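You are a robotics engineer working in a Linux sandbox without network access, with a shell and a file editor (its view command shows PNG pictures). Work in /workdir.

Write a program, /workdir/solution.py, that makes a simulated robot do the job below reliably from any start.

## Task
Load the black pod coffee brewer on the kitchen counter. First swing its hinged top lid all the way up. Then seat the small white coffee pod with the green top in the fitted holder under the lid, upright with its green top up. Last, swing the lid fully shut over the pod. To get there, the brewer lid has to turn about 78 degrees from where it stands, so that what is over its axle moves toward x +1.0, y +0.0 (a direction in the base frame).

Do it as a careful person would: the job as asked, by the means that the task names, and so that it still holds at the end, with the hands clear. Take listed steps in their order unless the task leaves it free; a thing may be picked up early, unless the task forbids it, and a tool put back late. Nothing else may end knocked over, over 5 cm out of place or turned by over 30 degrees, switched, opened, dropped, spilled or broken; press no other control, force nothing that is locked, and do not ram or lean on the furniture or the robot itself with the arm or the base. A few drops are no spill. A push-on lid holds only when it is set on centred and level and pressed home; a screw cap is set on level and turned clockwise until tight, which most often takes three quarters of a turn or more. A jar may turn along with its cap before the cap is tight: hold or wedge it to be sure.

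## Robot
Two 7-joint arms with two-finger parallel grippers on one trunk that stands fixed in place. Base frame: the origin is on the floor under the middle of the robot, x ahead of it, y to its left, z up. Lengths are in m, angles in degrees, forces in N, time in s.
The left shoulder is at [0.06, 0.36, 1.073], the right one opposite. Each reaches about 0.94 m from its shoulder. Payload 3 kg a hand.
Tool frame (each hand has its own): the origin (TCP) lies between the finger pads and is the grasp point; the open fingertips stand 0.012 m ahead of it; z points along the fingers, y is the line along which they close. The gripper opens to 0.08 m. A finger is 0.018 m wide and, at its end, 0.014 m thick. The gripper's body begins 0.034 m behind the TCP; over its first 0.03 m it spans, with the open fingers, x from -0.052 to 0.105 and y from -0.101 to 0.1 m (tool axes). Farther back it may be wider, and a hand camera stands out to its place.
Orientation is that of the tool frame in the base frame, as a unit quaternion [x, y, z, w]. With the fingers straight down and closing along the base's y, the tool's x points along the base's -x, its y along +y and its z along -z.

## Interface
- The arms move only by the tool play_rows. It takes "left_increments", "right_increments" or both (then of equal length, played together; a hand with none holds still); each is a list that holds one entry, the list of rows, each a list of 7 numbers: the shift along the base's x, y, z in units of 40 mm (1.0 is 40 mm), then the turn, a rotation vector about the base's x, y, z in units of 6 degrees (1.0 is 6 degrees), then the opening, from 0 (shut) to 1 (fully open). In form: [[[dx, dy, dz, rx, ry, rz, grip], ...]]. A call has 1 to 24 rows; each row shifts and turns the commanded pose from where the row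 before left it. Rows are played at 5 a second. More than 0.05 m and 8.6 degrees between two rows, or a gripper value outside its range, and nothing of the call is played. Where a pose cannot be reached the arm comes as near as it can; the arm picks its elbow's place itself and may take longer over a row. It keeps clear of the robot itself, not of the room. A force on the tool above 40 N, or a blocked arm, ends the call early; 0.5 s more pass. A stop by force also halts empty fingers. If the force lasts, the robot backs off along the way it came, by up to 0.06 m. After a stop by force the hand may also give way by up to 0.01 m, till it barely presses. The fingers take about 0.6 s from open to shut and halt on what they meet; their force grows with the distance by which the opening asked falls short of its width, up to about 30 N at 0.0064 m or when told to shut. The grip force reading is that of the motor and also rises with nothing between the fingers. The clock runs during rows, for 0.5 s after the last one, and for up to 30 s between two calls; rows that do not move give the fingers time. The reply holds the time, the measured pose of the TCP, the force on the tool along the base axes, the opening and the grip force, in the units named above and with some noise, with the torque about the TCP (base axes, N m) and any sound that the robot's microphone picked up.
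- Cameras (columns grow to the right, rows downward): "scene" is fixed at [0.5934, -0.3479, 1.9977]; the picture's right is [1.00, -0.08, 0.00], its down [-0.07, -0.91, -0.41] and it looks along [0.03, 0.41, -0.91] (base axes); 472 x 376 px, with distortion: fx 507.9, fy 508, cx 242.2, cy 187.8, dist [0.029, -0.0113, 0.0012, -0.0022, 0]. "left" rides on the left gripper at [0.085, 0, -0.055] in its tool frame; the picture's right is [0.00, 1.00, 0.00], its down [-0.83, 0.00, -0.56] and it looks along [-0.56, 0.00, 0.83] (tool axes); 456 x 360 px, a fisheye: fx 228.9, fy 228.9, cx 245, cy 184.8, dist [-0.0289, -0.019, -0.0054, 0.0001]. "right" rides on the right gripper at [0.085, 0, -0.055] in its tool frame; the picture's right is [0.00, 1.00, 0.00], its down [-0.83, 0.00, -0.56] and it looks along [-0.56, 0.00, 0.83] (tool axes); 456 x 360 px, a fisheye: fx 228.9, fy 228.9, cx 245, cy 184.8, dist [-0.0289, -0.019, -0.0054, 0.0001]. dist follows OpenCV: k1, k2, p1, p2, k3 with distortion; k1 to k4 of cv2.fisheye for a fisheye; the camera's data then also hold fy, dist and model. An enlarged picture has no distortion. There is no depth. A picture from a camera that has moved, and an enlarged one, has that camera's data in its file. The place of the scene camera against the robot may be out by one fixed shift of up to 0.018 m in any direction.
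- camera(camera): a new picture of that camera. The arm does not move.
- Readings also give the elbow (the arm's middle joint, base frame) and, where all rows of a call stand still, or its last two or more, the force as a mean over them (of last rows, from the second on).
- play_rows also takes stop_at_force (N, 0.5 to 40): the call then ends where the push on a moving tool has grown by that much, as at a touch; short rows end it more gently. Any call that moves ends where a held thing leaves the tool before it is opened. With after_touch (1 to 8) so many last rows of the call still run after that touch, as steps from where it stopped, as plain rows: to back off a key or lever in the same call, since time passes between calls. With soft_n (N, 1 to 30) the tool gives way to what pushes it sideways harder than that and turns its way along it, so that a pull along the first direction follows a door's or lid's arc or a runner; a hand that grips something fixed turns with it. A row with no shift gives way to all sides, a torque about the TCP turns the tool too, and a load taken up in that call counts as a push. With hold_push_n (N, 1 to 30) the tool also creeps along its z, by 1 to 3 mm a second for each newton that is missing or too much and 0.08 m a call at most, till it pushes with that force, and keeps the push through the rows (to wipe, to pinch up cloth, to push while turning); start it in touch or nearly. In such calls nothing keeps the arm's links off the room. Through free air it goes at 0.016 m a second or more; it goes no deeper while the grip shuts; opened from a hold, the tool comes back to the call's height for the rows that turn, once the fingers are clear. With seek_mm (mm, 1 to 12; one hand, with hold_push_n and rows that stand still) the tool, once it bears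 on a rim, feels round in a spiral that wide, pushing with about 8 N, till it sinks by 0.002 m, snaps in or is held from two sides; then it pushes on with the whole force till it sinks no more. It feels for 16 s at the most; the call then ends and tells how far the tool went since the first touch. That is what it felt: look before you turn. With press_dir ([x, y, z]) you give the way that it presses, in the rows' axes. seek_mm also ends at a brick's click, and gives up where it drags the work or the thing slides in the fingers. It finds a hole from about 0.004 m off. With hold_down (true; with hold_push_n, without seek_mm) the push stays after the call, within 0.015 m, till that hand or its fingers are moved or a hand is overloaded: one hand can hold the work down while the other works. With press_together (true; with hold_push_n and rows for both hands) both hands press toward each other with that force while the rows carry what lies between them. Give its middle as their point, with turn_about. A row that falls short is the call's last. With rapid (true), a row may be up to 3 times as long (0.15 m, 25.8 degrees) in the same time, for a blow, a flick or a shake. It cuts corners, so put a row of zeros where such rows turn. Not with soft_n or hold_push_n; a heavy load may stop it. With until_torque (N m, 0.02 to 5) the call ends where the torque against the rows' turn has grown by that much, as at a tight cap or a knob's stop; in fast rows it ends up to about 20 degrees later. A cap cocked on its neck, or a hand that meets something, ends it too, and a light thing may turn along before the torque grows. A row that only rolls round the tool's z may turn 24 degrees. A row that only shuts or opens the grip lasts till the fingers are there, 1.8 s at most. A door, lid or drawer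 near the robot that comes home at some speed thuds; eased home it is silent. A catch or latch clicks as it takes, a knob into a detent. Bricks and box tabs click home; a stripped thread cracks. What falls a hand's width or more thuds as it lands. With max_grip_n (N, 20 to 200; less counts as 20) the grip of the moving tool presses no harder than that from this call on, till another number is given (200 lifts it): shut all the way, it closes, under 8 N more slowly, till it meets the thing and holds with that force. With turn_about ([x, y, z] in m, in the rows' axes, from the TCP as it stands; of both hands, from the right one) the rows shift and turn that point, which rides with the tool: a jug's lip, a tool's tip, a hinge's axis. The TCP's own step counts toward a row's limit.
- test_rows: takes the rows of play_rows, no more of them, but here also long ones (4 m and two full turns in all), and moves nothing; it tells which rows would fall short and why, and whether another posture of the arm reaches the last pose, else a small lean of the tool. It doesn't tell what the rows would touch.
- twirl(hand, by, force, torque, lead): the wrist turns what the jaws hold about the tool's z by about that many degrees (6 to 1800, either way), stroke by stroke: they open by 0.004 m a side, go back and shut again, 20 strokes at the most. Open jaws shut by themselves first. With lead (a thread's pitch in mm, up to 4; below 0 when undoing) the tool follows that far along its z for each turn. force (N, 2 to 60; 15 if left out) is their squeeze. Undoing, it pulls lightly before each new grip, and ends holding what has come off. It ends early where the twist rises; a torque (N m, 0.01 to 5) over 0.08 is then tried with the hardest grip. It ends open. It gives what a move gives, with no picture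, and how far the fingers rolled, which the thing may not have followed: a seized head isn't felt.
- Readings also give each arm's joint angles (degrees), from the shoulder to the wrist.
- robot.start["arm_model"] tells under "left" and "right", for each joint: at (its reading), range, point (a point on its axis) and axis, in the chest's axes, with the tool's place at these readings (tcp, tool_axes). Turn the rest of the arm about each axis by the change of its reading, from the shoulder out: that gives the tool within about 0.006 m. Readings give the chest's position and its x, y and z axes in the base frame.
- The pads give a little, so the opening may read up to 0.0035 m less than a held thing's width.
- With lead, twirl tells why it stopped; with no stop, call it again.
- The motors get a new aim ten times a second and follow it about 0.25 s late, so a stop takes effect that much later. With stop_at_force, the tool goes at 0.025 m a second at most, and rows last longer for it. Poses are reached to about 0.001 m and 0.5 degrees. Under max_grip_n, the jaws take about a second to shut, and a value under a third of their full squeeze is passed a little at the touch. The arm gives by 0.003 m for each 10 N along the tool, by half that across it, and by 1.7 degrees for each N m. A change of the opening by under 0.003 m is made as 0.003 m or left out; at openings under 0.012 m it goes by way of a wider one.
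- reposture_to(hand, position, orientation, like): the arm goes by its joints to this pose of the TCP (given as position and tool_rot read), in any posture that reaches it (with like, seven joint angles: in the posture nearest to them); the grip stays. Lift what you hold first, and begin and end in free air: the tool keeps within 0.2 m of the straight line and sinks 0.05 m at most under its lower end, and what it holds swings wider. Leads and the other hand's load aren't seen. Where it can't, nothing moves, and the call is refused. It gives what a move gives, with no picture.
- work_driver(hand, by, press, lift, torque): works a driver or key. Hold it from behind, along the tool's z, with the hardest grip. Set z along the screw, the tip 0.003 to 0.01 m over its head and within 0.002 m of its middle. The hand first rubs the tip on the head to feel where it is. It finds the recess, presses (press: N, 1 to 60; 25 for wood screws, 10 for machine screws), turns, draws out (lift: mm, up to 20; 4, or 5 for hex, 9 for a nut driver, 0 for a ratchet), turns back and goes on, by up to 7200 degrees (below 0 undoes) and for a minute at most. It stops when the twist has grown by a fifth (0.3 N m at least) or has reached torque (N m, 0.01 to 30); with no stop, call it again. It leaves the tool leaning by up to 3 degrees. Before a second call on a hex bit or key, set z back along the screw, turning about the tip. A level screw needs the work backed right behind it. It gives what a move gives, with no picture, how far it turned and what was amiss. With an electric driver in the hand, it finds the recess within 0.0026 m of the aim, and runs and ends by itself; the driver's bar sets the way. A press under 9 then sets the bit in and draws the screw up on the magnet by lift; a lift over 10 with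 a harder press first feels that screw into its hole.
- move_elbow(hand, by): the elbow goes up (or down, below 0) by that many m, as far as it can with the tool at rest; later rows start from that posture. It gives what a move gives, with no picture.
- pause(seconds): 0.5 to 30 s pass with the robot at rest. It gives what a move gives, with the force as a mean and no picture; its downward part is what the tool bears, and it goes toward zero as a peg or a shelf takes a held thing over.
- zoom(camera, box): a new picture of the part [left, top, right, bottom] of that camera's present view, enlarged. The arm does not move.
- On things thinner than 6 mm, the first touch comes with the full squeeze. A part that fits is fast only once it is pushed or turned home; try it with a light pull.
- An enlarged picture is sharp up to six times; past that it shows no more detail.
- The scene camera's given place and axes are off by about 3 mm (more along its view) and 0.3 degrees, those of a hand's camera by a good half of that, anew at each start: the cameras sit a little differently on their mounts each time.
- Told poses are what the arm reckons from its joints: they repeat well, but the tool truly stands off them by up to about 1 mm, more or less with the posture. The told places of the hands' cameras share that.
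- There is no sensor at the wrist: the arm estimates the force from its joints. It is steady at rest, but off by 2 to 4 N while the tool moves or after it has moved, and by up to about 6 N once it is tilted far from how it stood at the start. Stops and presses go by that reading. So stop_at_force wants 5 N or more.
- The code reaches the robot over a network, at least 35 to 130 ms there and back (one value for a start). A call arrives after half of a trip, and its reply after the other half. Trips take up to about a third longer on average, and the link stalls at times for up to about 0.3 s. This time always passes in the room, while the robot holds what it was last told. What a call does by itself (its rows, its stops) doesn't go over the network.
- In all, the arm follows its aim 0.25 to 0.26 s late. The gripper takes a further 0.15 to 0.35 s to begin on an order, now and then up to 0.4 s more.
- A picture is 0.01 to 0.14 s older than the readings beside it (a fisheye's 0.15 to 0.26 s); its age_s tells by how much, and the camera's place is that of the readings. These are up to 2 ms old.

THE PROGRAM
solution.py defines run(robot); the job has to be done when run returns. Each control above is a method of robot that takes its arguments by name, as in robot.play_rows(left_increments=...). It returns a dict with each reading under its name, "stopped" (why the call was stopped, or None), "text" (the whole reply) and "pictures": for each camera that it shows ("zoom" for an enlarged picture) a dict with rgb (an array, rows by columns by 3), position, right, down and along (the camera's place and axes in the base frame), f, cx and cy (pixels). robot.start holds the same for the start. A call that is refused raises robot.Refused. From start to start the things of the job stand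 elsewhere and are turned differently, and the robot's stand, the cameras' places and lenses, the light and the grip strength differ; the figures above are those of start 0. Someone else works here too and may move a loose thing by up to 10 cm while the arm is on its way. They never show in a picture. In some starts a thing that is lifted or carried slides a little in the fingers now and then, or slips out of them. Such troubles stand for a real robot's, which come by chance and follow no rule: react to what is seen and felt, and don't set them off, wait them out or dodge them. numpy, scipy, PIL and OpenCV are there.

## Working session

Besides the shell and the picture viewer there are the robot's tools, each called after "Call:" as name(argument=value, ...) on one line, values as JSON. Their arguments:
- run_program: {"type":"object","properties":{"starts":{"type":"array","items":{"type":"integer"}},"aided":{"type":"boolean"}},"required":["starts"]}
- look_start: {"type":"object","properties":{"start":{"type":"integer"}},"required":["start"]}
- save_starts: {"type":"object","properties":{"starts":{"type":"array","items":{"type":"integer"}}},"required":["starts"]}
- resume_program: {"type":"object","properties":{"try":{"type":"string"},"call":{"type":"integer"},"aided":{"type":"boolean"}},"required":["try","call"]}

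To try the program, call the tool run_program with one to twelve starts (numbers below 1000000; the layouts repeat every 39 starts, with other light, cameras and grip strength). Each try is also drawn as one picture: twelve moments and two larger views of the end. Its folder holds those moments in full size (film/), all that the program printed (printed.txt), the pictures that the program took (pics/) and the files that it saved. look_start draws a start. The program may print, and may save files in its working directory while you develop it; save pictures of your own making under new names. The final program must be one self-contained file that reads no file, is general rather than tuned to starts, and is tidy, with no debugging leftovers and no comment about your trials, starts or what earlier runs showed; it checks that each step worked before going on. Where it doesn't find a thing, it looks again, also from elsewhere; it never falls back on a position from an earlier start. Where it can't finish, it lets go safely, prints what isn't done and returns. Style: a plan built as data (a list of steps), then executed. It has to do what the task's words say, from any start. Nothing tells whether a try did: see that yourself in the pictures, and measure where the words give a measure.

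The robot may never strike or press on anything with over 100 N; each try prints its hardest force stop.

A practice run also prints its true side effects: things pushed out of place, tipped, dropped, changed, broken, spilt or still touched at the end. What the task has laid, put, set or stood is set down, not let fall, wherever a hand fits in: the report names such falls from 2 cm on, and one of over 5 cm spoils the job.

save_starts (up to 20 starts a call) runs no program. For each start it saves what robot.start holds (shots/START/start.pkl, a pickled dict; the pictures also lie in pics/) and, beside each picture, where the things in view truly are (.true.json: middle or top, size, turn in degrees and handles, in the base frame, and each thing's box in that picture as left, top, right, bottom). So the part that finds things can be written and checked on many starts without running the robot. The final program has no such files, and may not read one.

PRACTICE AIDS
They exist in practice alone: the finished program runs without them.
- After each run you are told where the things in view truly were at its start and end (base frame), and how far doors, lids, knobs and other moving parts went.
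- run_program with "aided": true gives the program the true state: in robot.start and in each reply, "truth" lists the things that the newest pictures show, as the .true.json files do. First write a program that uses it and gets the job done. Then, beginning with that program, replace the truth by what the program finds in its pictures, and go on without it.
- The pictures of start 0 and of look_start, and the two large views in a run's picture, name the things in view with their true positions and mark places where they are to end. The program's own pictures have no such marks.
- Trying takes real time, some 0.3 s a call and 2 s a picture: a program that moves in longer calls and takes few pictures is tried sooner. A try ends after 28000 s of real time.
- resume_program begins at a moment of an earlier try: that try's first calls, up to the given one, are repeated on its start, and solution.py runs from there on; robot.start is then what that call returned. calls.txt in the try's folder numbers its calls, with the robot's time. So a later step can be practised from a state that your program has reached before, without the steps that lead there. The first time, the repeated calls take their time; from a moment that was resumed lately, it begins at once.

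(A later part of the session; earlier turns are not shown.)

```bash
cd /workdir && cat src/00_core.py src/50_job.py
```

```text
"""Load a pod coffee brewer: swing the lid up, seat the pod in its holder, swing the lid shut.

Lengths are in m, angles in degrees. A tool pose is six numbers: the TCP's position, the lean of
the fingers from straight down toward x and toward y, and the twist about the fingers.
"""
import contextlib
import copy
import functools
import itertools
import math
from collections import namedtuple

import cv2
import numpy as np
from scipy import ndimage, optimize, signal
from scipy.spatial.transform import Rotation

UP = np.array([0.0, 0.0, 1.0])
FINGERS_DOWN = Rotation.from_quat([0, 1, 0, 0])
FULL_OPENING = 0.08
FINGERTIP_REACH = 0.012
ROWS_PER_CALL = 24
LOOKOUTS = {1: np.array([0.38, 0.3, 1.33]), -1: np.array([0.38, -0.2, 1.33])}


class Trouble(Exception):
    """Something did not go as planned."""


# ---------------------------------------------------------------- poses

def turn(axis, angle):
    return Rotation.from_euler(axis, angle, degrees=True)


def unit(vectors):
    return vectors / np.linalg.norm(vectors, axis=-1, keepdims=True)


def wrapped(angle, period=360):
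    return (angle + period / 2) % period - period / 2


def level_direction(heading):
    return np.array([math.cos(math.radians(heading)), math.sin(math.radians(heading)), 0.0])


def heading_of(vector):
    return math.degrees(math.atan2(vector[1], vector[0]))


def make_pose(position, tilt, heading=0.0, roll=0.0):
    """Fingers tilted toward a heading; at roll 0 the camera rides on the hand's low side."""
    return np.array([*position, *(tilt * level_direction(heading)[:2]), roll - heading])


def shifted(pose, shift):
    return pose + np.array([*shift, 0, 0, 0])


def rotation_of(poses):
    nothing = np.zeros_like(poses[..., 5])
    lean = np.stack([poses[..., 4], -poses[..., 3], nothing], axis=-1)
    twist = np.stack([nothing, nothing, poses[..., 5]], axis=-1)
    return Rotation.from_rotvec(np.radians(lean)) * FINGERS_DOWN * Rotation.from_rotvec(np.radians(twist))


def backed(pose, distance):
    return shifted(pose, -distance * rotation_of(pose).apply(UP))


def pose_from(position, rotation, twist_near):
    fingers = rotation.apply(UP)
    tilt = math.degrees(math.acos(np.clip(-fingers[2], -1, 1)))
    pose = np.array([*position, *(tilt * level_direction(heading_of(fingers))[:2]), 0.0])
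    twist = math.degrees((rotation_of(pose).inv() * rotation).as_rotvec()[2])
    pose[5] = twist_near + wrapped(twist - twist_near)
    return pose


def subdivided(path, step, swing):
    """The path's poses with more between them, no farther apart than step and swing."""
    poses = [path[0]]
    for start, end in zip(path, path[1:]):
        change = end - start
        angle = np.linalg.norm(change[3:5]) + abs(change[5])
        count = math.ceil(max(np.linalg.norm(change[:3]) / step, angle / swing, 1))
        poses.extend(np.linspace(start, end, count + 1)[1:])
    return np.array(poses)


# ---------------------------------------------------------------- cameras and hands

class View:
    """A picture together with the camera that took it."""

    def __init__(self, picture):
        self.rgb = np.asarray(picture["rgb"], np.float32)
        self.origin = np.array(picture["position"], float)
        self.axes = np.array([picture["right"], picture["down"], picture["along"]], float)
        self.focal = np.array([picture["f"], picture.get("fy", picture["f"])], float)
        self.centre = np.array([picture["cx"], picture["cy"]], float)
        self.dist = np.array(picture.get("dist", np.zeros(5)), float)
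        self.fisheye = picture.get("model") == "fisheye"

    def halved(self):
        half = copy.copy(self)
        half.rgb = cv2.resize(self.rgb, None, fx=0.5, fy=0.5, interpolation=cv2.INTER_AREA)
        half.focal, half.centre = self.focal / 2, (self.centre - 0.5) / 2
        return half

    def project(self, points):
        local = (points - self.origin) @ self.axes.T
        flat = local[..., :2] / np.maximum(local[..., 2:], 1e-4)
        radius = np.maximum(np.linalg.norm(flat, axis=-1, keepdims=True), 1e-9)
        if self.fisheye:
            angle = np.arctan(radius)
            flat = flat * angle / radius * np.polyval([*self.dist[::-1], 1], angle ** 2)
        elif self.dist.any():
            flat = flat * np.polyval([self.dist[1], self.dist[0], 1], np.minimum(radius, 1) ** 2)
        return flat * self.focal + self.centre

    def rays(self, pixels):
        flat = ((np.asarray(pixels, float) - self.centre) / self.focal).reshape(-1, 1, 2)
        undistort = cv2.fisheye.undistortPoints if self.fisheye else cv2.undistortPoints
        flat = undistort(flat, np.eye(3), self.dist).reshape(-1, 2)
        return unit(np.column_stack([flat, np.ones(len(flat))]) @ self.axes)

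    def on_level(self, pixels, height):
        """Where the pixels' rays meet the level plane at this height."""
        rays = self.rays(pixels)
        return self.origin + rays * ((height - self.origin[2]) / np.minimum(rays[:, 2:], -1e-3))

    def sample(self, image, points, outside=0.0):
        pixels = self.project(points)
        return ndimage.map_coordinates(image, [pixels[..., 1], pixels[..., 0]], order=1, cval=outside)

    def cover(self, shapes):
        """How much of each pixel these convex shapes cover; each is given by its corners."""
        canvas = np.zeros(self.rgb.shape[:2], np.uint8)
        for corners in shapes:
            pixels = np.clip(self.project(corners), -2000, 2000) * 16
            cv2.fillConvexPoly(canvas, cv2.convexHull(pixels.astype(np.int32)), 255, cv2.LINE_AA, 4)
        return canvas.astype(np.float32) / 255

    def tint(self, channel, *others):
        """How far one colour channel stands above the others, as a share of itself."""
        rgb = cv2.GaussianBlur(self.rgb, (0, 0), 0.8)
        return (rgb[..., channel] - rgb[..., others].max(axis=-1)) / (rgb[..., channel] + 10)


class Camera:
    """A camera that is fixed in the room, or one that rides on a hand."""

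    def __init__(self, robot, name, hand=None):
        self.robot, self.name, self.hand = robot, name, hand
        self.model = View(robot.start["pictures"][name])
        if hand:
            into_tool = rotation_of(hand.pose).inv()
            self.mount = into_tool.apply([self.model.origin - hand.pose[:3], *self.model.axes])

    def look(self):
        return View(self.robot.camera(camera=self.name)["pictures"][self.name])

    def close_up(self, point, radius):
        """An enlarged picture of the ball with this radius about the point."""
        model = self.model
        if self.hand:
            mount = rotation_of(self.hand.pose).apply(self.mount)
            model.origin, model.axes = self.hand.pose[:3] + mount[0], mount[1:]
        size = np.array(model.rgb.shape[1::-1])
        half = model.focal[0] * math.atan2(radius, np.linalg.norm(point - model.origin))
        half = np.clip(half, 20, size.min() / 2 - 1)
        middle = np.clip(model.project(point), half, size - half - 1)
        box = [int(round(edge)) for edge in (*(middle - half), *(middle + half))]
        return View(self.robot.zoom(camera=self.name, box=box)["pictures"]["zoom"])

    def finger_shapes(self):
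        """The corners of a box round each finger that rides along with the camera."""
        if not self.hand:
            return []
        inner, pose = self.hand.opening / 2 - 0.0005, self.hand.pose
        corners = np.array(list(itertools.product([-0.01, 0.01], [inner, inner + 0.02], [-0.03, 0.014])))
        return [pose[:3] + rotation_of(pose).apply(corners * [1, side, 1]) for side in (-1, 1)]


class Hand:
    """One arm with its gripper and its camera."""

    def __init__(self, robot, name):
        self.robot, self.name = robot, name
        self.side = 1 if name == "left" else -1
        self.shoulder = np.array([0.06, 0.36 * self.side, 1.073])
        self.lookout = make_pose(LOOKOUTS[self.side], 20)
        self.read(robot.start, twist_near=0.0)
        self.easy_joints = self.joints
        self.asked_opening = FULL_OPENING
        self.camera = Camera(robot, name, self)

    def read(self, reply, twist_near):
        rotation = Rotation.from_quat(reply[self.name + "_tool_rot"])
        self.pose = pose_from(reply[self.name + "_position"], rotation, twist_near)
        self.opening = reply[self.name + "_opening"]
        self.joints = list(reply[self.name + "_joint angles"])
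        self.heard_click = "click" in reply.get("text", "")

    def is_at(self, pose):
        miss = self.pose - pose
        return np.linalg.norm(miss[:3]) < 0.008 and np.abs(miss[3:]).max() < 4

    def easy_twist(self, poses):
        """The twist at the middle of the wrist's range when the tool is at these poses."""
        outward = poses[..., :2] - self.shoulder[:2]
        return 68 * self.side - np.degrees(np.arctan2(outward[..., 1], outward[..., 0]))

    def unwound(self, poses):
        """The same poses, with the twists by which the wrist reaches them."""
        poses, easy = np.array(poses), self.easy_twist(np.asarray(poses))
        poses[..., 5] = easy + wrapped(poses[..., 5] - easy)
        return poses

    def rows(self, poses):
        rotations = rotation_of(poses)
        turns = np.degrees((rotations[1:] * rotations[:-1].inv()).as_rotvec())
        grips = np.full(len(turns), self.asked_opening / FULL_OPENING)
        rows = np.column_stack([np.diff(poses[:, :3], axis=0) / 0.04, turns / 6, grips])
        return {self.name + "_increments": [rows.tolist()]}

    def play(self, path, step, swing, **options):
        """Goes through the poses in rows of this size; returns why it was stopped, if it was."""
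        poses = subdivided([self.pose, *path], step, swing)
        for first in range(0, len(poses) - 1, ROWS_PER_CALL):
            part = poses[first:first + ROWS_PER_CALL + 1]
            reply = self.robot.play_rows(**self.rows(part), **options)
            self.read(reply, twist_near=part[:, 5].mean())
            if reply["stopped"]:
                return reply["stopped"]
        return None

    def move(self, *path, step=0.035):
        """Goes through the poses, and makes sure that it has arrived."""
        stopped = self.play([*path, path[-1]], step, 8)
        if stopped or not self.is_at(path[-1]):
            raise Trouble(f"the {self.name} hand did not arrive ({stopped or 'out of reach'})")

    def feel(self, *path, force, step=0.004):
        """Goes slowly through the poses till something resists; returns whether it did."""
        return bool(self.play(path, step, 3, stop_at_force=force))

    def set_opening(self, opening):
        """Drives the fingers with a gentle force; returns the opening at which they come to rest."""
        self.asked_opening = float(np.clip(opening, 0, FULL_OPENING))
        self.play([self.pose] * 3, 1, 1, max_grip_n=20)
        return self.opening

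    def can_follow(self, path):
        poses = subdivided([self.pose, *path], 0.3, 45)
        try:
            return "every row is in reach" in self.robot.test_rows(**self.rows(poses))
        except self.robot.Refused:
            return False

    def is_wound_up(self):
        return abs(self.joints[0] - self.easy_joints[0]) > 45

    def swing_to_lookout(self):
        """Goes to the lookout by the joints, which unwinds the arm. The hand must be in free air."""
        reply = self.robot.reposture_to(hand=self.name, position=self.lookout[:3].tolist(), like=self.easy_joints,
                                        orientation=rotation_of(self.lookout).as_quat().tolist())
        self.read(reply, twist_near=self.lookout[5])


# ---------------------------------------------------------------- the job

HANDLE_OPENING = 0.024
PAD_GIVE = 0.0007


class Job:
    """What is known about the kitchen, and the actions and checks of which the plan is made."""

    def __init__(self, robot):
        self.hands = [Hand(robot, "left"), Hand(robot, "right")]
        self.scene = Camera(robot, "scene")
        self.brewer = self.room = self.lid_hand = self.carried = None
        self.lamp_sights = []
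        self.bar_felt = self.lid_at_stop = False
        self.false_pods = []
        self.tried_transfers = []

    # ------------------------------------------------------------ getting about

    def way(self, hand, start, goal, laden=False, before=(), after=()):
        """A free path from start to goal that the arm can follow, with the poses before and after it; or None."""
        for path in self.room.routes(hand, start, goal, laden)[:4]:
            if hand.can_follow([*before, *path, *after]):
                return path
        return None

    def go(self, hand, goal, laden=False):
        """Takes the hand to a pose, with the other hand out of the way."""
        for other in self.hands:
            if other is not hand:
                self.park(other)
        path = self.way(hand, hand.pose, goal, laden)
        if not path:
            raise Trouble(f"no free way for the {hand.name} hand")
        hand.move(*path, step=0.045 if laden else 0.035)

    def park(self, hand):
        if hand.is_at(hand.lookout):
            return
        path = self.way(hand, hand.pose, hand.lookout) if self.room else [hand.lookout]
        if path:
            hand.move(*path)
        else:
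            hand.play([np.array([*hand.lookout[:2], *hand.pose[2:]])], 0.02, 8)
        if not path or hand.is_wound_up():
            with contextlib.suppress(hand.robot.Refused):
                hand.swing_to_lookout()
        if not hand.is_at(hand.lookout):
            raise Trouble(f"the {hand.name} hand cannot get out of the way")

    def clear_hands(self):
        for hand in self.hands:
            self.park(hand)

    def hands_are_clear(self):
        return all(hand.is_at(hand.lookout) for hand in self.hands)

    def let_go(self):
        """Stands a held pod on the counter, frees the fingers and takes the hands away."""
        if self.carried:
            with contextlib.suppress(Trouble):
                hand, hold = self.carried.hand, self.carried.hold
                self.check_grip(hand)
                place = Planner(self.room, [hand]).standings(hand, hold)[0][1]
                self.go(hand, shifted(place, LIFT), laden=True)
                self.put_down(hand, place)
            self.carried = None
        for hand in self.hands:
            with contextlib.suppress(Trouble):
                if not hand.is_at(hand.lookout):
                    hand.set_opening(max(hand.opening + 0.012, HANDLE_OPENING))
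                    hand.feel(backed(hand.pose, 0.05), force=15, step=0.01)
                    self.park(hand)

    # ------------------------------------------------------------ finding the brewer

    def find_brewer(self):
        self.lamp_sights = self.search_lamps()
        self.clear_hands()
        self.brewer = Brewer(meeting_point(self.lamp_sights))
        self.lid_hand = hand = min(self.hands, key=lambda hand: np.linalg.norm(hand.shoulder - self.brewer.lamp))
        self.room = Room(self.brewer, [hand.camera.look() for hand in self.hands])
< truncated lines 356-402 >
... backed(make_pose(self.brewer.bar(angle), tilt, self.brewer.heading, 90 * self.lid_hand.side), back)

    def handle_arc(self, start, end, spacing):
        return [self.handle_pose(angle) for angle in np.linspace(start, end, 2 + int(abs(end - start) / spacing))]

    def angle_in_hand(self):
        return self.brewer.bar_angle(backed(self.lid_hand.pose, -0.005)[:3])

    def face_handle(self):
        """Goes before the handle and returns the lid's angle: as it was last felt, unless the picture differs."""
        hand, brewer = self.lid_hand, self.brewer
        hand.asked_opening = HANDLE_OPENING
        for _ in range(3):
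            if not hand.is_at(self.handle_pose(brewer.lid, 0.06)):
                self.go(hand, self.handle_pose(brewer.lid, 0.06))
            if not self.bar_felt and brewer.lid < 5:
                self.sight_lamps(hand)
            view, angles = hand.camera.look(), np.arange(-3, 85, 0.25)
            scores = np.array([handle_likeness(view, brewer, angle) for angle in angles])
            if scores[np.abs(angles - brewer.lid) < 4].max() > min(HANDLE_LIKENESS, 0.8 * scores.max()):
                return brewer.lid
            brewer.lid = float(np.clip(angles[scores.argmax()], 0, Brewer.LID_UP))
        raise Trouble("the lid's handle is not in sight")

    def take_handle(self):
        """Shuts the fingers on the handle's bar; returns the lid's angle."""
        hand, angle = self.lid_hand, self.face_handle()
        unfelt = not self.bar_felt and angle == 0
        if unfelt:
            self.feel_bar_distance()
        if hand.feel(self.handle_pose(angle), force=10, step=0.015):
            raise Trouble("the fingers met something on their way to the handle")
        if unfelt:
            self.feel_bar_height()
        self.lid_at_stop = False
        if not 0.007 < hand.set_opening(0) < 0.014:
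            raise Trouble("the handle is not between the fingers")
        return angle

    def feel_bar_distance(self):
        """Touches the bar with the shut fingertips: that places the brewer better than the cameras do."""
        hand, touching = self.lid_hand, FINGERTIP_REACH + Brewer.BAR_RADIUS - PAD_GIVE
        hand.asked_opening = 0
        hand.move(self.handle_pose(0, touching + 0.014), step=0.008)
        if not hand.feel(self.handle_pose(0, touching - 0.019), force=6, step=0.0015):
            raise Trouble("the handle is not before the fingertips")
        forward = level_direction(self.brewer.heading)
        self.brewer.lamp = self.brewer.lamp + forward * (forward @ (hand.pose - self.handle_pose(0, touching))[:3])
        hand.move(self.handle_pose(0, touching + 0.005))
        hand.set_opening(HANDLE_OPENING + 0.01)

    def feel_bar_height(self):
        """Rests the upper finger on the bar, which tells the brewer's height."""
        hand, centred = self.lid_hand, self.handle_pose(0)
        if not hand.feel(shifted(centred, -0.028 * UP), force=6, step=0.002):
            raise Trouble("the handle is not under the finger")
        error = hand.pose[2] - centred[2] + hand.opening / 2 - Brewer.BAR_RADIUS + PAD_GIVE
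        self.brewer.lamp = self.brewer.lamp + error * UP
        self.bar_felt = True
        hand.move(self.handle_pose(0))

    def loosen_grip(self):
        """Lets the bar turn and slide between the fingers."""
        self.lid_hand.set_opening(self.lid_hand.opening + 0.004)

    def swing_lid(self, end):
        try:
            self.lid_hand.move(*self.handle_arc(self.angle_in_hand(), end, 4), step=0.012)
        finally:
            self.brewer.lid = float(np.clip(self.angle_in_hand(), 0, Brewer.LID_UP))

    def press_lid(self, beyond, force):
        """Leads the handle slowly toward an angle beyond the lid's range, till it resists; returns the angle."""
        self.lid_at_stop = self.lid_hand.feel(*self.handle_arc(self.angle_in_hand(), beyond, 1), force=force)
        if not self.lid_at_stop:
            raise Trouble("the handle has slipped from the fingers")
        return self.angle_in_hand()

    def open_lid(self):
        hand, angle = self.lid_hand, self.take_handle()
        self.loosen_grip()
        self.swing_lid(max(angle, Brewer.LID_UP - 9))
        for force in (6, 10, 18):
            if self.press_lid(Brewer.LID_UP + 7, force) > Brewer.LID_UP - 2:
                break
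        eased = self.angle_in_hand() - 0.7
        self.brewer.lid = min(eased, Brewer.LID_UP)
        hand.move(self.handle_pose(eased))
        hand.move(self.handle_pose(eased, 0.06), step=0.012)

    def close_lid(self):
        """The fingers pull the lid off its stop with a firm grip, for they cannot hook behind the bar there."""
        hand, angle = self.lid_hand, self.take_handle()
        self.swing_lid(min(angle, 55))
        self.loosen_grip()
        self.swing_lid(min(angle, 9))
        for force in (15, 28):
            if self.press_lid(-6, force) < 0.5 and hand.heard_click:
                break
        self.brewer.lid = max(self.angle_in_hand(), 0.0)
        hand.move(self.handle_pose(self.brewer.lid))
        hand.set_opening(HANDLE_OPENING)
        hand.move(self.handle_pose(self.brewer.lid, 0.06), step=0.02)

    def lid_is_up(self):
        return self.lid_at_stop and self.face_handle() > Brewer.LID_UP - 2.5

    def lid_is_shut(self):
        return self.lid_at_stop and self.face_handle() < 1

    # ------------------------------------------------------------ finding the pod

    def sights(self, views):
        """Cameras with their pictures of the counter: those at hand first, then from other places."""
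        yield from zip([hand.camera for hand in self.hands], views)
        yield self.scene, self.scene.look()
        for hand, aside in itertools.product(self.hands, (0.22, 0.45)):
            with contextlib.suppress(Trouble):
                self.go(hand, make_pose(self.brewer.at([-0.2, aside * hand.side, 0.3]), 15))
                yield hand.camera, hand.camera.look()

    def examine(self, camera, place, support):
        """The pod that a close-up of this place shows best, with its score."""
        return PodMatcher(camera.close_up(place, 0.075), camera.finger_shapes()).resting_pod(place, support)

    def find_pod(self):
        """Finds the pod and maps the counter round it."""
        self.clear_hands()
        views = [hand.camera.look() for hand in self.hands]
        best_score, best = POD_LIKENESS, None
        for count, (camera, view) in enumerate(self.sights(views)):
            for place, support in pod_hints(view, self.brewer)[:6]:
                score, pod = self.examine(camera, place, support)
                score -= 0.15 * sum(np.linalg.norm(pod.centre - false) < 0.03 for false in self.false_pods)
                if score > best_score:
                    best_score, best = score, pod
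                if best_score > SURE_POD_LIKENESS:
                    break
            if best_score > SURE_POD_LIKENESS or best and count >= 2:
                self.map_counter(views, best)
                return best
        raise Trouble("the pod is not in sight")

    def map_counter(self, views, pod):
        """Maps the free space, with closer looks from two sides if the pod stands near something."""
        self.room = Room(self.brewer, views, pod)
        if self.room.clutter_gap(pod.centre[None])[0] < 0.11:
            hand = min(self.hands, key=lambda hand: np.linalg.norm(hand.shoulder - pod.centre))
            for heading in (-20, 45):
                with contextlib.suppress(Trouble):
                    self.go(hand, make_pose(pod.centre + 0.26 * UP - 0.15 * level_direction(heading), 15, heading))
                    views = views + [hand.camera.look()]
            self.room = Room(self.brewer, views, pod)

    # ------------------------------------------------------------ moving the pod

    def plan_transfer(self, pod):
        """The cheapest next move of the pod that the arm can really make, with the way to its beginning."""
        def price(transfer):
            return transfer.price + REPEAT_PRICE * sum(alike(transfer, tried) for tried in self.tried_transfers)

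        for transfer in sorted(Planner(self.room, self.hands).transfers(pod), key=price)[:30]:
            hand, pick, lifted = transfer.hand, transfer.pick, shifted(transfer.pick, LIFT)
            approach = self.way(hand, hand.pose, shifted(pick, HOVER), after=[pick])
            if approach and self.way(hand, lifted, self.waiting_pose(transfer), True,
                                     [*approach, pick, lifted], [transfer.place]):
                self.tried_transfers.append(transfer)
                return transfer
        self.false_pods.append(pod.centre)
        raise Trouble("no hand can take the pod where it is")

    def waiting_pose(self, transfer):
        return over_holder(self.brewer, transfer.place) if transfer.seats else shifted(transfer.place, LIFT)

    def pick_up(self, pod):
        """Takes the pod, following it if it is not where it was seen; returns the transfer that has begun."""
        for _ in range(3):
            transfer = self.plan_transfer(pod)
            hand = transfer.hand
            hand.asked_opening = FULL_OPENING
            self.go(hand, shifted(transfer.pick, HOVER))
            score, seen = self.examine(hand.camera, pod.centre, pod.support)
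            shift, planned, pod = seen.centre - pod.centre, pod, seen
            if score < (POD_LIKENESS if np.linalg.norm(shift) < 0.03 else SURE_POD_LIKENESS):
                self.false_pods.append(planned.centre)
                raise Trouble("the pod is no longer where it was seen")
            if pod.rests_like(planned) and np.linalg.norm(shift) < 0.015:
                break
        else:
            raise Trouble("the pod does not stay in place")
        pick = shifted(transfer.pick, shift)
        hand.move(shifted(pick, HOVER))
        if hand.feel(pick, force=8, step=0.01) and hand.pose[2] > pick[2] + 0.003:
            raise Trouble("the hand met something on its way down to the pod")
        hand.set_opening(0)
        self.carried = transfer
        self.check_grip(hand)
        hand.move(shifted(pick, LIFT), step=0.015)
        return transfer

    def check_grip(self, hand):
        if not 0.024 < hand.set_opening(0) < 0.048:
            raise Trouble("the pod is not in the hand")

    def release(self, hand):
        hand.move(shifted(hand.pose, 0.001 * UP))
        width = hand.opening
        hand.set_opening(width + 0.003)
        hand.set_opening(width + 0.022)
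        self.carried = None

    def put_down(self, hand, place):
        """Lowers the pod till it touches the counter, and lets go of it."""
        hand.feel(shifted(place, -0.008 * UP), force=6, step=0.002)
        self.release(hand)
        hand.move(shifted(place, HOVER), step=0.015)

    def held_pod(self, hand, hold):
        """The pod as the hand's camera sees it hang in the fingers."""
        heading = heading_of(hand.pose[3:5])
        centre = hand.pose[:3] + hold.back * level_direction(heading) - hold.above * UP
        score, pod = PodMatcher(hand.camera.close_up(centre, 0.06), hand.camera.finger_shapes()).hanging_pod(centre, heading)
        if score < POD_LIKENESS or abs(pod.pitch) > 20:
            raise Trouble("the pod does not hang upright in the fingers")
        return pod

    def put_in_holder(self, hand, hold):
        """Lowers the pod into the holder till the fingers touch the deck, and lets go of it."""
        self.follow_brewer(hand)
        pod = self.held_pod(hand, hold)
        offset = rotation_of(hand.pose).inv().apply(pod.centre - hand.pose[:3])
        seat = self.brewer.at(Brewer.HOLDER + Pod.HEIGHT / 2 * UP)
        pose = hand.pose.copy()
        pose[3:5] = unit(pose[3:5]) * np.clip(hold.tilt - pod.pitch, min(hold.tilt, 33), max(hold.tilt, 43))
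        pose[:3] = seat - rotation_of(pose).apply(offset)
        depth = Brewer.DECK_HEIGHT - Brewer.HOLDER[2]
        hand.move(shifted(pose, (depth + 0.012) * UP), step=0.01)
        hand.feel(pose, force=6, step=0.003)
        if hand.pose[2] - pose[2] > depth - 0.018:
            hand.move(shifted(pose, (depth + 0.02) * UP))
            raise Trouble("the pod did not go into the holder")
        self.check_grip(hand)
        self.release(hand)
        hand.move(over_holder(self.brewer, hand.pose), step=0.015)

    def seat_pod(self):
        """Brings the pod to the holder, first standing it up or handing it on by way of the counter if need be."""
        for _ in range(5):
            transfer = self.pick_up(self.find_pod())
            hand = transfer.hand
            self.go(hand, self.waiting_pose(transfer), laden=True)
            self.check_grip(hand)
            if transfer.seats:
                return self.put_in_holder(hand, transfer.hold)
            self.put_down(hand, transfer.place)
        raise Trouble("the pod cannot be brought to the holder")

    def pod_is_seated(self):
        """Whether the whole green top shows in the holder, level and at the depth of a seated pod."""
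        hand, brewer = self.lid_hand, self.brewer
        self.go(hand, make_pose(brewer.at([-0.11, 0, 0.37]), 32, brewer.heading))
        self.follow_brewer(hand)
        top = brewer.at(Brewer.HOLDER + Pod.HEIGHT * UP)
        view = hand.camera.close_up(top, 0.07)
        spots = np.mgrid[-0.05:0.05:101j, -0.05:0.05:101j, 0:0:1j].transpose(1, 2, 3, 0)[:, :, 0]
        green = ndimage.binary_fill_holes(ndimage.binary_opening(view.sample(view.tint(1, 0, 2), top + spots) > 0.1))
        share = green.sum() * 0.001 ** 2 / (math.pi * Pod.TOP_RADIUS ** 2)
        return 0.7 < share < 1.2 and np.abs(spots[green].mean(axis=0)).max() < 0.013


# ---------------------------------------------------------------- the plan

Step = namedtuple("Step", "name act check tries")

PLAN = [
    Step("find the brewer", Job.find_brewer, Job.brewer_is_found, 3),
    Step("swing the lid all the way up", Job.open_lid, Job.lid_is_up, 3),
    Step("seat the pod upright in the holder", Job.seat_pod, Job.pod_is_seated, 8),
    Step("swing the lid fully shut", Job.close_lid, Job.lid_is_shut, 3),
    Step("take the hands clear", Job.clear_hands, Job.hands_are_clear, 2),
]


def carry_out(job, step, refused):
    for _ in range(step.tries):
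        for action in (step.act, step.check):
            try:
                outcome = action(job)
            except (Trouble, refused) as trouble:
                print(f"{step.name}: {trouble}")
                job.let_go()
                outcome = False
        if outcome:
            return True
    return False


def run(robot):
    job = Job(robot)
    for index, step in enumerate(PLAN):
        if not carry_out(job, step, robot.Refused):
            job.let_go()
            print("Not done:", "; ".join(rest.name for rest in PLAN[index:-1] or [step]))
            return
    print("Done: the pod is seated and the lid is shut.")
```

Call:
run_program(starts=[15,23,33,31,35,22], aided=true)

```text
start 15: the program ran to its end; ended at 378 s after 220 calls; force stops 0; side effects: none; picture: runs/019_start15/film.png
truly, at the start (base frame, m): brewer lid middle [0.785, -0.17, 1.173], turned to -0.0 degrees (shut 0.0, open 80.0); decaf coffee pod middle [0.797, 0.02, 0.932], turned -170.0 degrees
truly, at the end (base frame, m): brewer lid middle [0.785, -0.17, 1.173], turned to -0.0 degrees (shut 0.0, open 80.0); decaf coffee pod middle [0.787, -0.171, 1.132], turned -91.0 degrees; brew button middle [0.726, -0.21, 1.132], slid to -0.0 (shut 0.0, open 0.003); cup size dial middle [0.722, -0.128, 1.132], turned to 60.0 degrees (shut 0.0, open 120.0)
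truly, parts that move: brewer lid turns from 0 (shut) to 80 (open) degrees: -0 at the start, -0 to 80 on the way, -0 at the end; brew button slides from 0 (shut) to 3 (open) mm: -0 at the start, -0 to -0 on the way, -0 at the end; cup size dial turns from 0 (shut) to 120 (open) degrees: 60 at the start, 60 to 60 on the way, 60 at the end; dishwasher start button slides from 0 (shut) to 3 (open) mm: -0 at the start, -0 to -0 on the way, -0 at the end; dishwasher dial turns from 0 (shut) to 120 (open) degrees: 0 at the start, 0 to 0 on the way, 0 at the end; bug lamp switch turns from 0 (shut) to 40 (open) degrees: -0 at the start, -0 to -0 on the way, -0 at the end; bug lamp tray slides from 0 (shut) to 60 (open) mm: 0 at the start, 0 to 0 on the way, 0 at the end; radio tuning knob turns from 0 (shut) to 240 (open) degrees: 40 at the start, 40 to 40 on the way, 40 at the end
# plan_transfer: 15.4 l spot pick t30 h-71 tw71 place t30 h-15 tw15 pitch180
# plan_transfer: 16.0 l spot pick t40 h-64 tw64 place t50 h-30 tw210 pitch90
# put lid (80.0, [0.845, -0.17, 1.172]) pod ([0.709, 0.011, 0.925], 90, 60.0)
# plan_transfer: 6.5 l spot pick t5 h150 tw30 place t5 h30 tw150 pitch90
# put lid (80.0, [0.845, -0.17, 1.172]) pod ([0.769, 0.129, 0.925], 90, -60.0)
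# plan_transfer: 4.4 r spot pick t50 h30 tw-210 place t40 h0 tw-0 pitch0
# put lid (80.0, [0.845, -0.17, 1.172]) pod ([0.707, -0.348, 0.932], 180, 90.0)
seat the pod upright in the holder: staged
# plan_transfer: 14.6 r spot pick t40 h0 tw0 place t50 h45 tw-225 pitch90
seat the pod upright in the holder: the right hand did not arrive (stopped in row 9 (right hand): the held thing left the tool; the commanded pose is now the measured one)
# plan_transfer: 3.4 l spot pick t5 h-155 tw-25 place t5 h30 tw150 pitch90
# put lid (80.0, [0.845, -0.17, 1.172]) pod ([0.71, 0.071, 0.925], 90, 119.0)
# plan_transfer: 0.9 r SEAT pick t50 h29 tw-209 place t40 h-1 tw1 pitch0
Done: the pod is seated and the lid is shut.

start 23: the program ran to its end; ended at 255 s after 195 calls; force stops 0; side effects: coffee pod tipped; picture: runs/019_start23/film.png
truly, at the start (base frame, m): brewer lid middle [0.785, -0.12, 1.173], turned to -0.0 degrees (shut 0.0, open 80.0); decaf coffee pod middle [0.674, 0.157, 0.932], turned -65.0 degrees; brew button middle [0.726, -0.16, 1.132], slid to -0.0 (shut 0.0, open 0.003); cup size dial middle [0.722, -0.078, 1.132], turned to 60.0 degrees (shut 0.0, open 120.0)
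truly, at the end (base frame, m): brewer lid middle [0.835, -0.12, 1.231], turned to 79.8 degrees (shut 0.0, open 80.0); decaf coffee pod middle [0.711, 0.118, 0.925], turned 134.0 degrees; pod holder top [0.785, -0.12, 1.11], turned -90.0 degrees; brew button middle [0.726, -0.16, 1.132], slid to -0.0 (shut 0.0, open 0.003); cup size dial middle [0.722, -0.078, 1.132], turned to 60.0 degrees (shut 0.0, open 120.0)
truly, parts that move: brewer lid turns from 0 (shut) to 80 (open) degrees: -0 at the start, -0 to 80 on the way, 79.8 at the end; brew button slides from 0 (shut) to 3 (open) mm: -0 at the start, -0 to -0 on the way, -0 at the end; cup size dial turns from 0 (shut) to 120 (open) degrees: 60 at the start, 60 to 60 on the way, 60 at the end; dishwasher start button slides from 0 (shut) to 3 (open) mm: -0 at the start, -0 to -0 on the way, -0 at the end; dishwasher dial turns from 0 (shut) to 120 (open) degrees: 0 at the start, 0 to 0 on the way, 0 at the end; bug lamp switch turns from 0 (shut) to 40 (open) degrees: -0 at the start, -0 to -0 on the way, -0 at the end; radio tuning knob turns from 0 (shut) to 240 (open) degrees: 40 at the start, 40 to 40 on the way, 40 at the end; dishwasher door turns from 0 (shut) to 90 (open) degrees: 0 at the start, 0 to 0 on the way, 0 at the end
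# plan_transfer: 11.4 r spot pick t40 h25 tw-25 place t50 h45 tw-225 pitch90
# put lid (79.8, [0.845, -0.12, 1.172]) pod ([0.711, 0.118, 0.925], 90, 134.0)
seat the pod upright in the holder: no hand can take the pod where it is
seat the pod upright in the holder: no hand can take the pod where it is
seat the pod upright in the holder: no hand can take the pod where it is
seat the pod upright in the holder: no hand can take the pod where it is
seat the pod upright in the holder: no hand can take the pod where it is
seat the pod upright in the holder: no hand can take the pod where it is
seat the pod upright in the holder: no hand can take the pod where it is
# plan_transfer: 4.0 l spot pick t5 h-99 tw99 place t5 h30 tw-30 pitch90
seat the pod upright in the holder: the pod is no longer where it was seen
Not done: seat the pod upright in the holder; swing the lid fully shut

start 33: the program ran to its end; ended at 429 s after 242 calls; force stops 0; side effects: none; picture: runs/019_start33/film.png
truly, at the start (base frame, m): brewer lid middle [0.785, -0.17, 1.173], turned to -0.0 degrees (shut 0.0, open 80.0); decaf coffee pod middle [0.686, 0.18, 0.932], turned -8.0 degrees
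truly, at the end (base frame, m): brewer lid middle [0.786, -0.17, 1.173], turned to -0.0 degrees (shut 0.0, open 80.0); decaf coffee pod middle [0.778, -0.175, 1.132], turned -2.0 degrees; brew button middle [0.726, -0.21, 1.132], slid to -0.0 (shut 0.0, open 0.003); cup size dial middle [0.723, -0.128, 1.132], turned to 60.0 degrees (shut 0.0, open 120.0)
truly, parts that move: brewer lid turns from 0 (shut) to 80 (open) degrees: -0 at the start, -0 to 80 on the way, -0 at the end; brew button slides from 0 (shut) to 3 (open) mm: -0 at the start, -0 to -0 on the way, -0 at the end; cup size dial turns from 0 (shut) to 120 (open) degrees: 60 at the start, 60 to 60 on the way, 60 at the end; dishwasher start button slides from 0 (shut) to 3 (open) mm: -0 at the start, -0 to -0 on the way, -0 at the end; dishwasher dial turns from 0 (shut) to 120 (open) degrees: 0 at the start, 0 to 0 on the way, 0 at the end; bug lamp switch turns from 0 (shut) to 40 (open) degrees: -0 at the start, -0 to -0 on the way, -0 at the end; radio tuning knob turns from 0 (shut) to 240 (open) degrees: 40 at the start, 40 to 40 on the way, 40 at the end; towel chest top drawer slides from 0 (shut) to 370 (open) mm: 0 at the start, 0 to 0 on the way, 0 at the end
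# plan_transfer: 14.9 l spot pick t40 h-8 tw8 place t50 h-30 tw210 pitch90
# put lid (80.0, [0.845, -0.17, 1.172]) pod ([0.716, 0.008, 0.925], 90, -175.0)
# plan_transfer: 6.2 l spot pick t5 h150 tw30 place t5 h30 tw150 pitch90
# put lid (80.0, [0.845, -0.17, 1.172]) pod ([0.775, 0.128, 0.925], 90, 31.0)
# plan_transfer: 4.4 r spot pick t50 h32 tw-212 place t40 h0 tw0 pitch0
seat the pod upright in the holder: the right hand did not arrive (stopped in row 3 (right hand): the held thing left the tool; the commanded pose is now the measured one)
# plan_transfer: 4.5 r spot pick t50 h38 tw-218 place t40 h0 tw0 pitch0
# put lid (80.0, [0.845, -0.17, 1.172]) pod ([0.706, -0.349, 0.932], 180, 1.0)
seat the pod upright in the holder: staged
# plan_transfer: 14.6 r spot pick t40 h0 tw-0 place t50 h45 tw-225 pitch90
seat the pod upright in the holder: the right hand did not arrive (stopped in row 6 (right hand): the held thing left the tool; the commanded pose is now the measured one)
# plan_transfer: 3.5 l spot pick t5 h-116 tw116 place t5 h30 tw-30 pitch90
# put lid (80.0, [0.845, -0.17, 1.172]) pod ([0.728, 0.19, 0.925], 90, 43.0)
# plan_transfer: 0.9 r SEAT pick t50 h30 tw-210 place t40 h-1 tw1 pitch0
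Done: the pod is seated and the lid is shut.

start 31: the program ran to its end; ended at 190 s after 106 calls; force stops 0; side effects: none; picture: runs/019_start31/film.png
truly, at the start (base frame, m): brewer lid middle [0.835, -0.17, 1.173], turned to -0.0 degrees (shut 0.0, open 80.0); decaf coffee pod middle [0.831, 0.271, 0.932], turned -1.0 degrees
truly, at the end (base frame, m): brewer lid middle [0.835, -0.17, 1.173], turned to -0.0 degrees (shut 0.0, open 80.0); decaf coffee pod middle [0.834, -0.176, 1.132], turned -98.0 degrees; brew button middle [0.776, -0.21, 1.132], slid to -0.0 (shut 0.0, open 0.003); cup size dial middle [0.772, -0.128, 1.132], turned to 60.0 degrees (shut 0.0, open 120.0)
truly, parts that move: brewer lid turns from 0 (shut) to 80 (open) degrees: -0 at the start, -0 to 80 on the way, -0 at the end; brew button slides from 0 (shut) to 3 (open) mm: -0 at the start, -0 to -0 on the way, -0 at the end; cup size dial turns from 0 (shut) to 120 (open) degrees: 60 at the start, 60 to 60 on the way, 60 at the end; dishwasher start button slides from 0 (shut) to 3 (open) mm: -0 at the start, -0 to -0 on the way, -0 at the end; dishwasher dial turns from 0 (shut) to 120 (open) degrees: 0 at the start, 0 to 0 on the way, 0 at the end; bug lamp switch turns from 0 (shut) to 40 (open) degrees: -0 at the start, -0 to -0 on the way, -0 at the end; radio tuning knob turns from 0 (shut) to 240 (open) degrees: 40 at the start, 40 to 40 on the way, 40 at the end; radio power button slides from 0 (shut) to 3 (open) mm: -0 at the start, -0 to -0 on the way, -0 at the end
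# plan_transfer: 5.7 l spot pick t60 h9 tw171 place t60 h-15 tw195 pitch0
# plan_transfer: 2.0 r SEAT pick t40 h67 tw-67 place t40 h-0 tw0 pitch0
Done: the pod is seated and the lid is shut.

start 35: the program ran to its end; ended at 231 s after 129 calls; force stops 0; side effects: none; picture: runs/019_start35/film.png
truly, at the start (base frame, m): brewer lid middle [0.785, -0.17, 1.173], turned to -0.0 degrees (shut 0.0, open 80.0); decaf coffee pod middle [0.877, 0.235, 0.932], turned -104.0 degrees; brew button middle [0.726, -0.21, 1.132], slid to -0.0 (shut 0.0, open 0.003); cup size dial middle [0.722, -0.128, 1.132], turned to 60.0 degrees (shut 0.0, open 120.0)
truly, at the end (base frame, m): brewer lid middle [0.785, -0.17, 1.173], turned to -0.0 degrees (shut 0.0, open 80.0); decaf coffee pod middle [0.784, -0.168, 1.132], turned 90.0 degrees; brew button middle [0.726, -0.21, 1.132], slid to -0.0 (shut 0.0, open 0.003); cup size dial middle [0.722, -0.128, 1.132], turned to 60.0 degrees (shut 0.0, open 120.0)
truly, parts that move: brewer lid turns from 0 (shut) to 80 (open) degrees: -0 at the start, -0 to 80 on the way, -0 at the end; brew button slides from 0 (shut) to 3 (open) mm: -0 at the start, -0 to -0 on the way, -0 at the end; cup size dial turns from 0 (shut) to 120 (open) degrees: 60 at the start, 60 to 60 on the way, 60 at the end; dishwasher start button slides from 0 (shut) to 3 (open) mm: -0 at the start, -0 to -0 on the way, -0 at the end; dishwasher dial turns from 0 (shut) to 120 (open) degrees: 0 at the start, 0 to 0 on the way, 0 at the end; bug lamp switch turns from 0 (shut) to 40 (open) degrees: -0 at the start, -0 to -0 on the way, -0 at the end; radio tuning knob turns from 0 (shut) to 240 (open) degrees: 40 at the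 start, 40 to 40 on the way, 40 at the end; radio power button slides from 0 (shut) to 3 (open) mm: -0 at the start, -0 to -0 on the way, -0 at the end
# plan_transfer: 8.0 l spot pick t60 h59 tw121 place t60 h-15 tw195 pitch0
# plan_transfer: 2.0 r SEAT pick t40 h68 tw-68 place t40 h0 tw-0 pitch0
seat the pod upright in the holder: the pod is not in the hand
# plan_transfer: 2.0 r SEAT pick t40 h74 tw-74 place t40 h0 tw-0 pitch0
Done: the pod is seated and the lid is shut.

start 22: the program ran to its end; ended at 281 s after 158 calls; force stops 0; side effects: none; picture: runs/019_start22/film.png
truly, at the start (base frame, m): brewer lid middle [0.785, -0.17, 1.173], turned to -0.0 degrees (shut 0.0, open 80.0); decaf coffee pod middle [0.866, 0.211, 0.932], turned 174.0 degrees; brew button middle [0.726, -0.21, 1.132], slid to -0.0 (shut 0.0, open 0.003); cup size dial middle [0.722, -0.128, 1.132], turned to 60.0 degrees (shut 0.0, open 120.0)
truly, at the end (base frame, m): brewer lid middle [0.786, -0.17, 1.173], turned to -0.0 degrees (shut 0.0, open 80.0); decaf coffee pod middle [0.787, -0.17, 1.132], turned 0.0 degrees; brew button middle [0.726, -0.21, 1.132], slid to -0.0 (shut 0.0, open 0.003); cup size dial middle [0.723, -0.128, 1.132], turned to 60.0 degrees (shut 0.0, open 120.0)
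truly, parts that move: brewer lid turns from 0 (shut) to 80 (open) degrees: -0 at the start, -0 to 80 on the way, -0 at the end; brew button slides from 0 (shut) to 3 (open) mm: -0 at the start, -0 to -0 on the way, -0 at the end; cup size dial turns from 0 (shut) to 120 (open) degrees: 60 at the start, 60 to 60 on the way, 60 at the end; dishwasher start button slides from 0 (shut) to 3 (open) mm: -0 at the start, -0 to -0 on the way, -0 at the end; dishwasher dial turns from 0 (shut) to 120 (open) degrees: 0 at the start, 0 to 0 on the way, 0 at the end; bug lamp switch turns from 0 (shut) to 40 (open) degrees: -0 at the start, -0 to -0 on the way, -0 at the end; radio tuning knob turns from 0 (shut) to 240 (open) degrees: 40 at the start, 40 to 40 on the way, 40 at the end; radio power button slides from 0 (shut) to 3 (open) mm: -0 at the start, -0 to -0 on the way, -0 at the end
# plan_transfer: 7.5 l spot pick t35 h57 tw123 place t35 h15 tw165 pitch0
seat the pod upright in the holder: the pod is not in the hand
# plan_transfer: 4.6 l spot pick t35 h-3 tw3 place t35 h-45 tw45 pitch0
# plan_transfer: 1.7 r SEAT pick t40 h47 tw-47 place t40 h0 tw-0 pitch0
seat the pod upright in the holder: the right hand did not arrive (stopped in row 10 (right hand): the held thing left the tool; the commanded pose is now the measured one)
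# plan_transfer: 2.3 r SEAT pick t50 h58 tw-238 place t40 h0 tw-0 pitch0
Done: the pod is seated and the lid is shut.
```

```bash
cd /workdir && sed -n 78,135p src/50_job.py; cat dev/inv.py dev/stress2.py dev/log.sh
```

```text
    def find_brewer(self):
        self.lamp_sights = self.search_lamps()
        self.clear_hands()
        self.brewer = Brewer(meeting_point(self.lamp_sights))
        self.lid_hand = hand = min(self.hands, key=lambda hand: np.linalg.norm(hand.shoulder - self.brewer.lamp))
        self.room = Room(self.brewer, [hand.camera.look() for hand in self.hands])
        self.go(hand, make_pose(self.brewer.at([-0.2, 0, 0.365]), 30))
        self.brewer.heading = heading_from_handle(self.sight_lamps(hand))

    def search_lamps(self):
        """Lines through the lamp, from the first place where a closer look bears out the first sight."""
        for shift in ([0, 0, 0], [0.06, 0, -0.06], [0, 0.1, -0.12], [0, -0.1, -0.12]):
            for hand in reversed(self.hands):
                self.clear_hands()
                if any(shift):
                    hand.move(shifted(hand.lookout, shift))
                for heading in (0, 35, -35):
                    ahead = hand.pose[:3] + 0.35 * level_direction(heading) - 0.2 * UP
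                    glimpse = lamp_lines(hand.camera.close_up(ahead, 0.22))
                    lines = glimpse and lamp_lines(hand.camera.close_up(meeting_point(glimpse), 0.08))
                    if lines:
                        return lines
        raise Trouble("the brewer is not in sight")

    def sight_lamps(self, hand):
        """Adds another sight of the lamps to those that fix the brewer's place; returns the picture."""
        view = hand.camera.close_up(self.brewer.at([-0.125, 0, 0.24]), 0.08)
        lines = lamp_lines(view)
        if not lines:
            raise Trouble("the brewer's lamps are not where they were")
        self.lamp_sights += lines
        self.brewer.lamp = meeting_point(self.lamp_sights)
        return view

    def follow_brewer(self, hand):
        """Moves the known place of the brewer along the counter, if this hand's camera clearly sees it elsewhere."""
        lines = lamp_lines(hand.camera.close_up(self.brewer.lamp, 0.06)) or lamp_lines(hand.camera.look())
        if not lines:
            raise Trouble("the brewer's lamps are not in sight")
        height = self.brewer.lamp[2]
        seen = np.mean([eye + ray * (height - eye[2]) / ray[2] for eye, ray in lines], axis=0)
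        if np.linalg.norm(seen - self.brewer.lamp) > 0.008:
            self.brewer.lamp = seen

    def brewer_is_found(self):
        return len(self.lamp_sights) > 2

    # ------------------------------------------------------------ the lid

    def handle_pose(self, angle, back=0.005):
        """Fingers above and below the handle's bar, nearly level when the lid is shut."""
        tilt = 80 - 22 * angle / Brewer.LID_UP
        return backed(make_pose(self.brewer.bar(angle), tilt, self.brewer.heading, 90 * self.lid_hand.side), back)

    def handle_arc(self, start, end, spacing):
        return [self.handle_pose(angle) for angle in np.linspace(start, end, 2 + int(abs(end - start) / spacing))]

    def angle_in_hand(self):
INVERT_Y = (0.02, 0.157, 0.18)
def before(R):
    global fit_for_holder
    y = R.truth['pod']['centre'][1]
    if not any(abs(y - v) < 0.0015 for v in INVERT_Y): return
    on = [True]; fit = fit_for_holder; examine = Job.examine; put = Job.put_down; plan = Job.plan_transfer
    def flipped(j, *a):
        s, p = examine(j, *a)
        return s, (Pod(p.centre, 180 - p.pitch, p.heading + 180, p.support) if on[0] else p)
    def plan_transfer(j, pod):
        if not on[0]: return plan(j, pod)
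        tr = Planner.transfers
        def only(s, pod, seat_only=False):
            T = tr(s, pod, seat_only)
            return T if seat_only or not any(t.seats for t in T) else [t for t in T if not t.seats and t.hold.pitch == UPRIGHT]
        Planner.transfers = only
        try: return plan(j, pod)
        finally: Planner.transfers = tr
    def put_down(j, *a):
        t = j.carried; put(j, *a); print('# put', R.brief())
        if on[0] and t.hold.pitch == UPRIGHT:
            on[0] = False; raise Trouble('staged')
    Job.examine, Job.put_down, Job.plan_transfer = flipped, put_down, plan_transfer
#!/bin/sh
# condensed log
grep -v '\.pkl' "$1/log.txt" | grep -v 'test .* OK' | sed -E "s/ q \[[^]]*\]//; s/'max_grip_n': 20/g/; s/'stop_at_force'/F/; s/stopped in row ([0-9]+) \([a-z]+ hand\): /STOP\1 /; s/the force on the tool chan.{0,12}/force/; s/\[\] //; s/, / /g; s/right/r/; s/left/l/"
```

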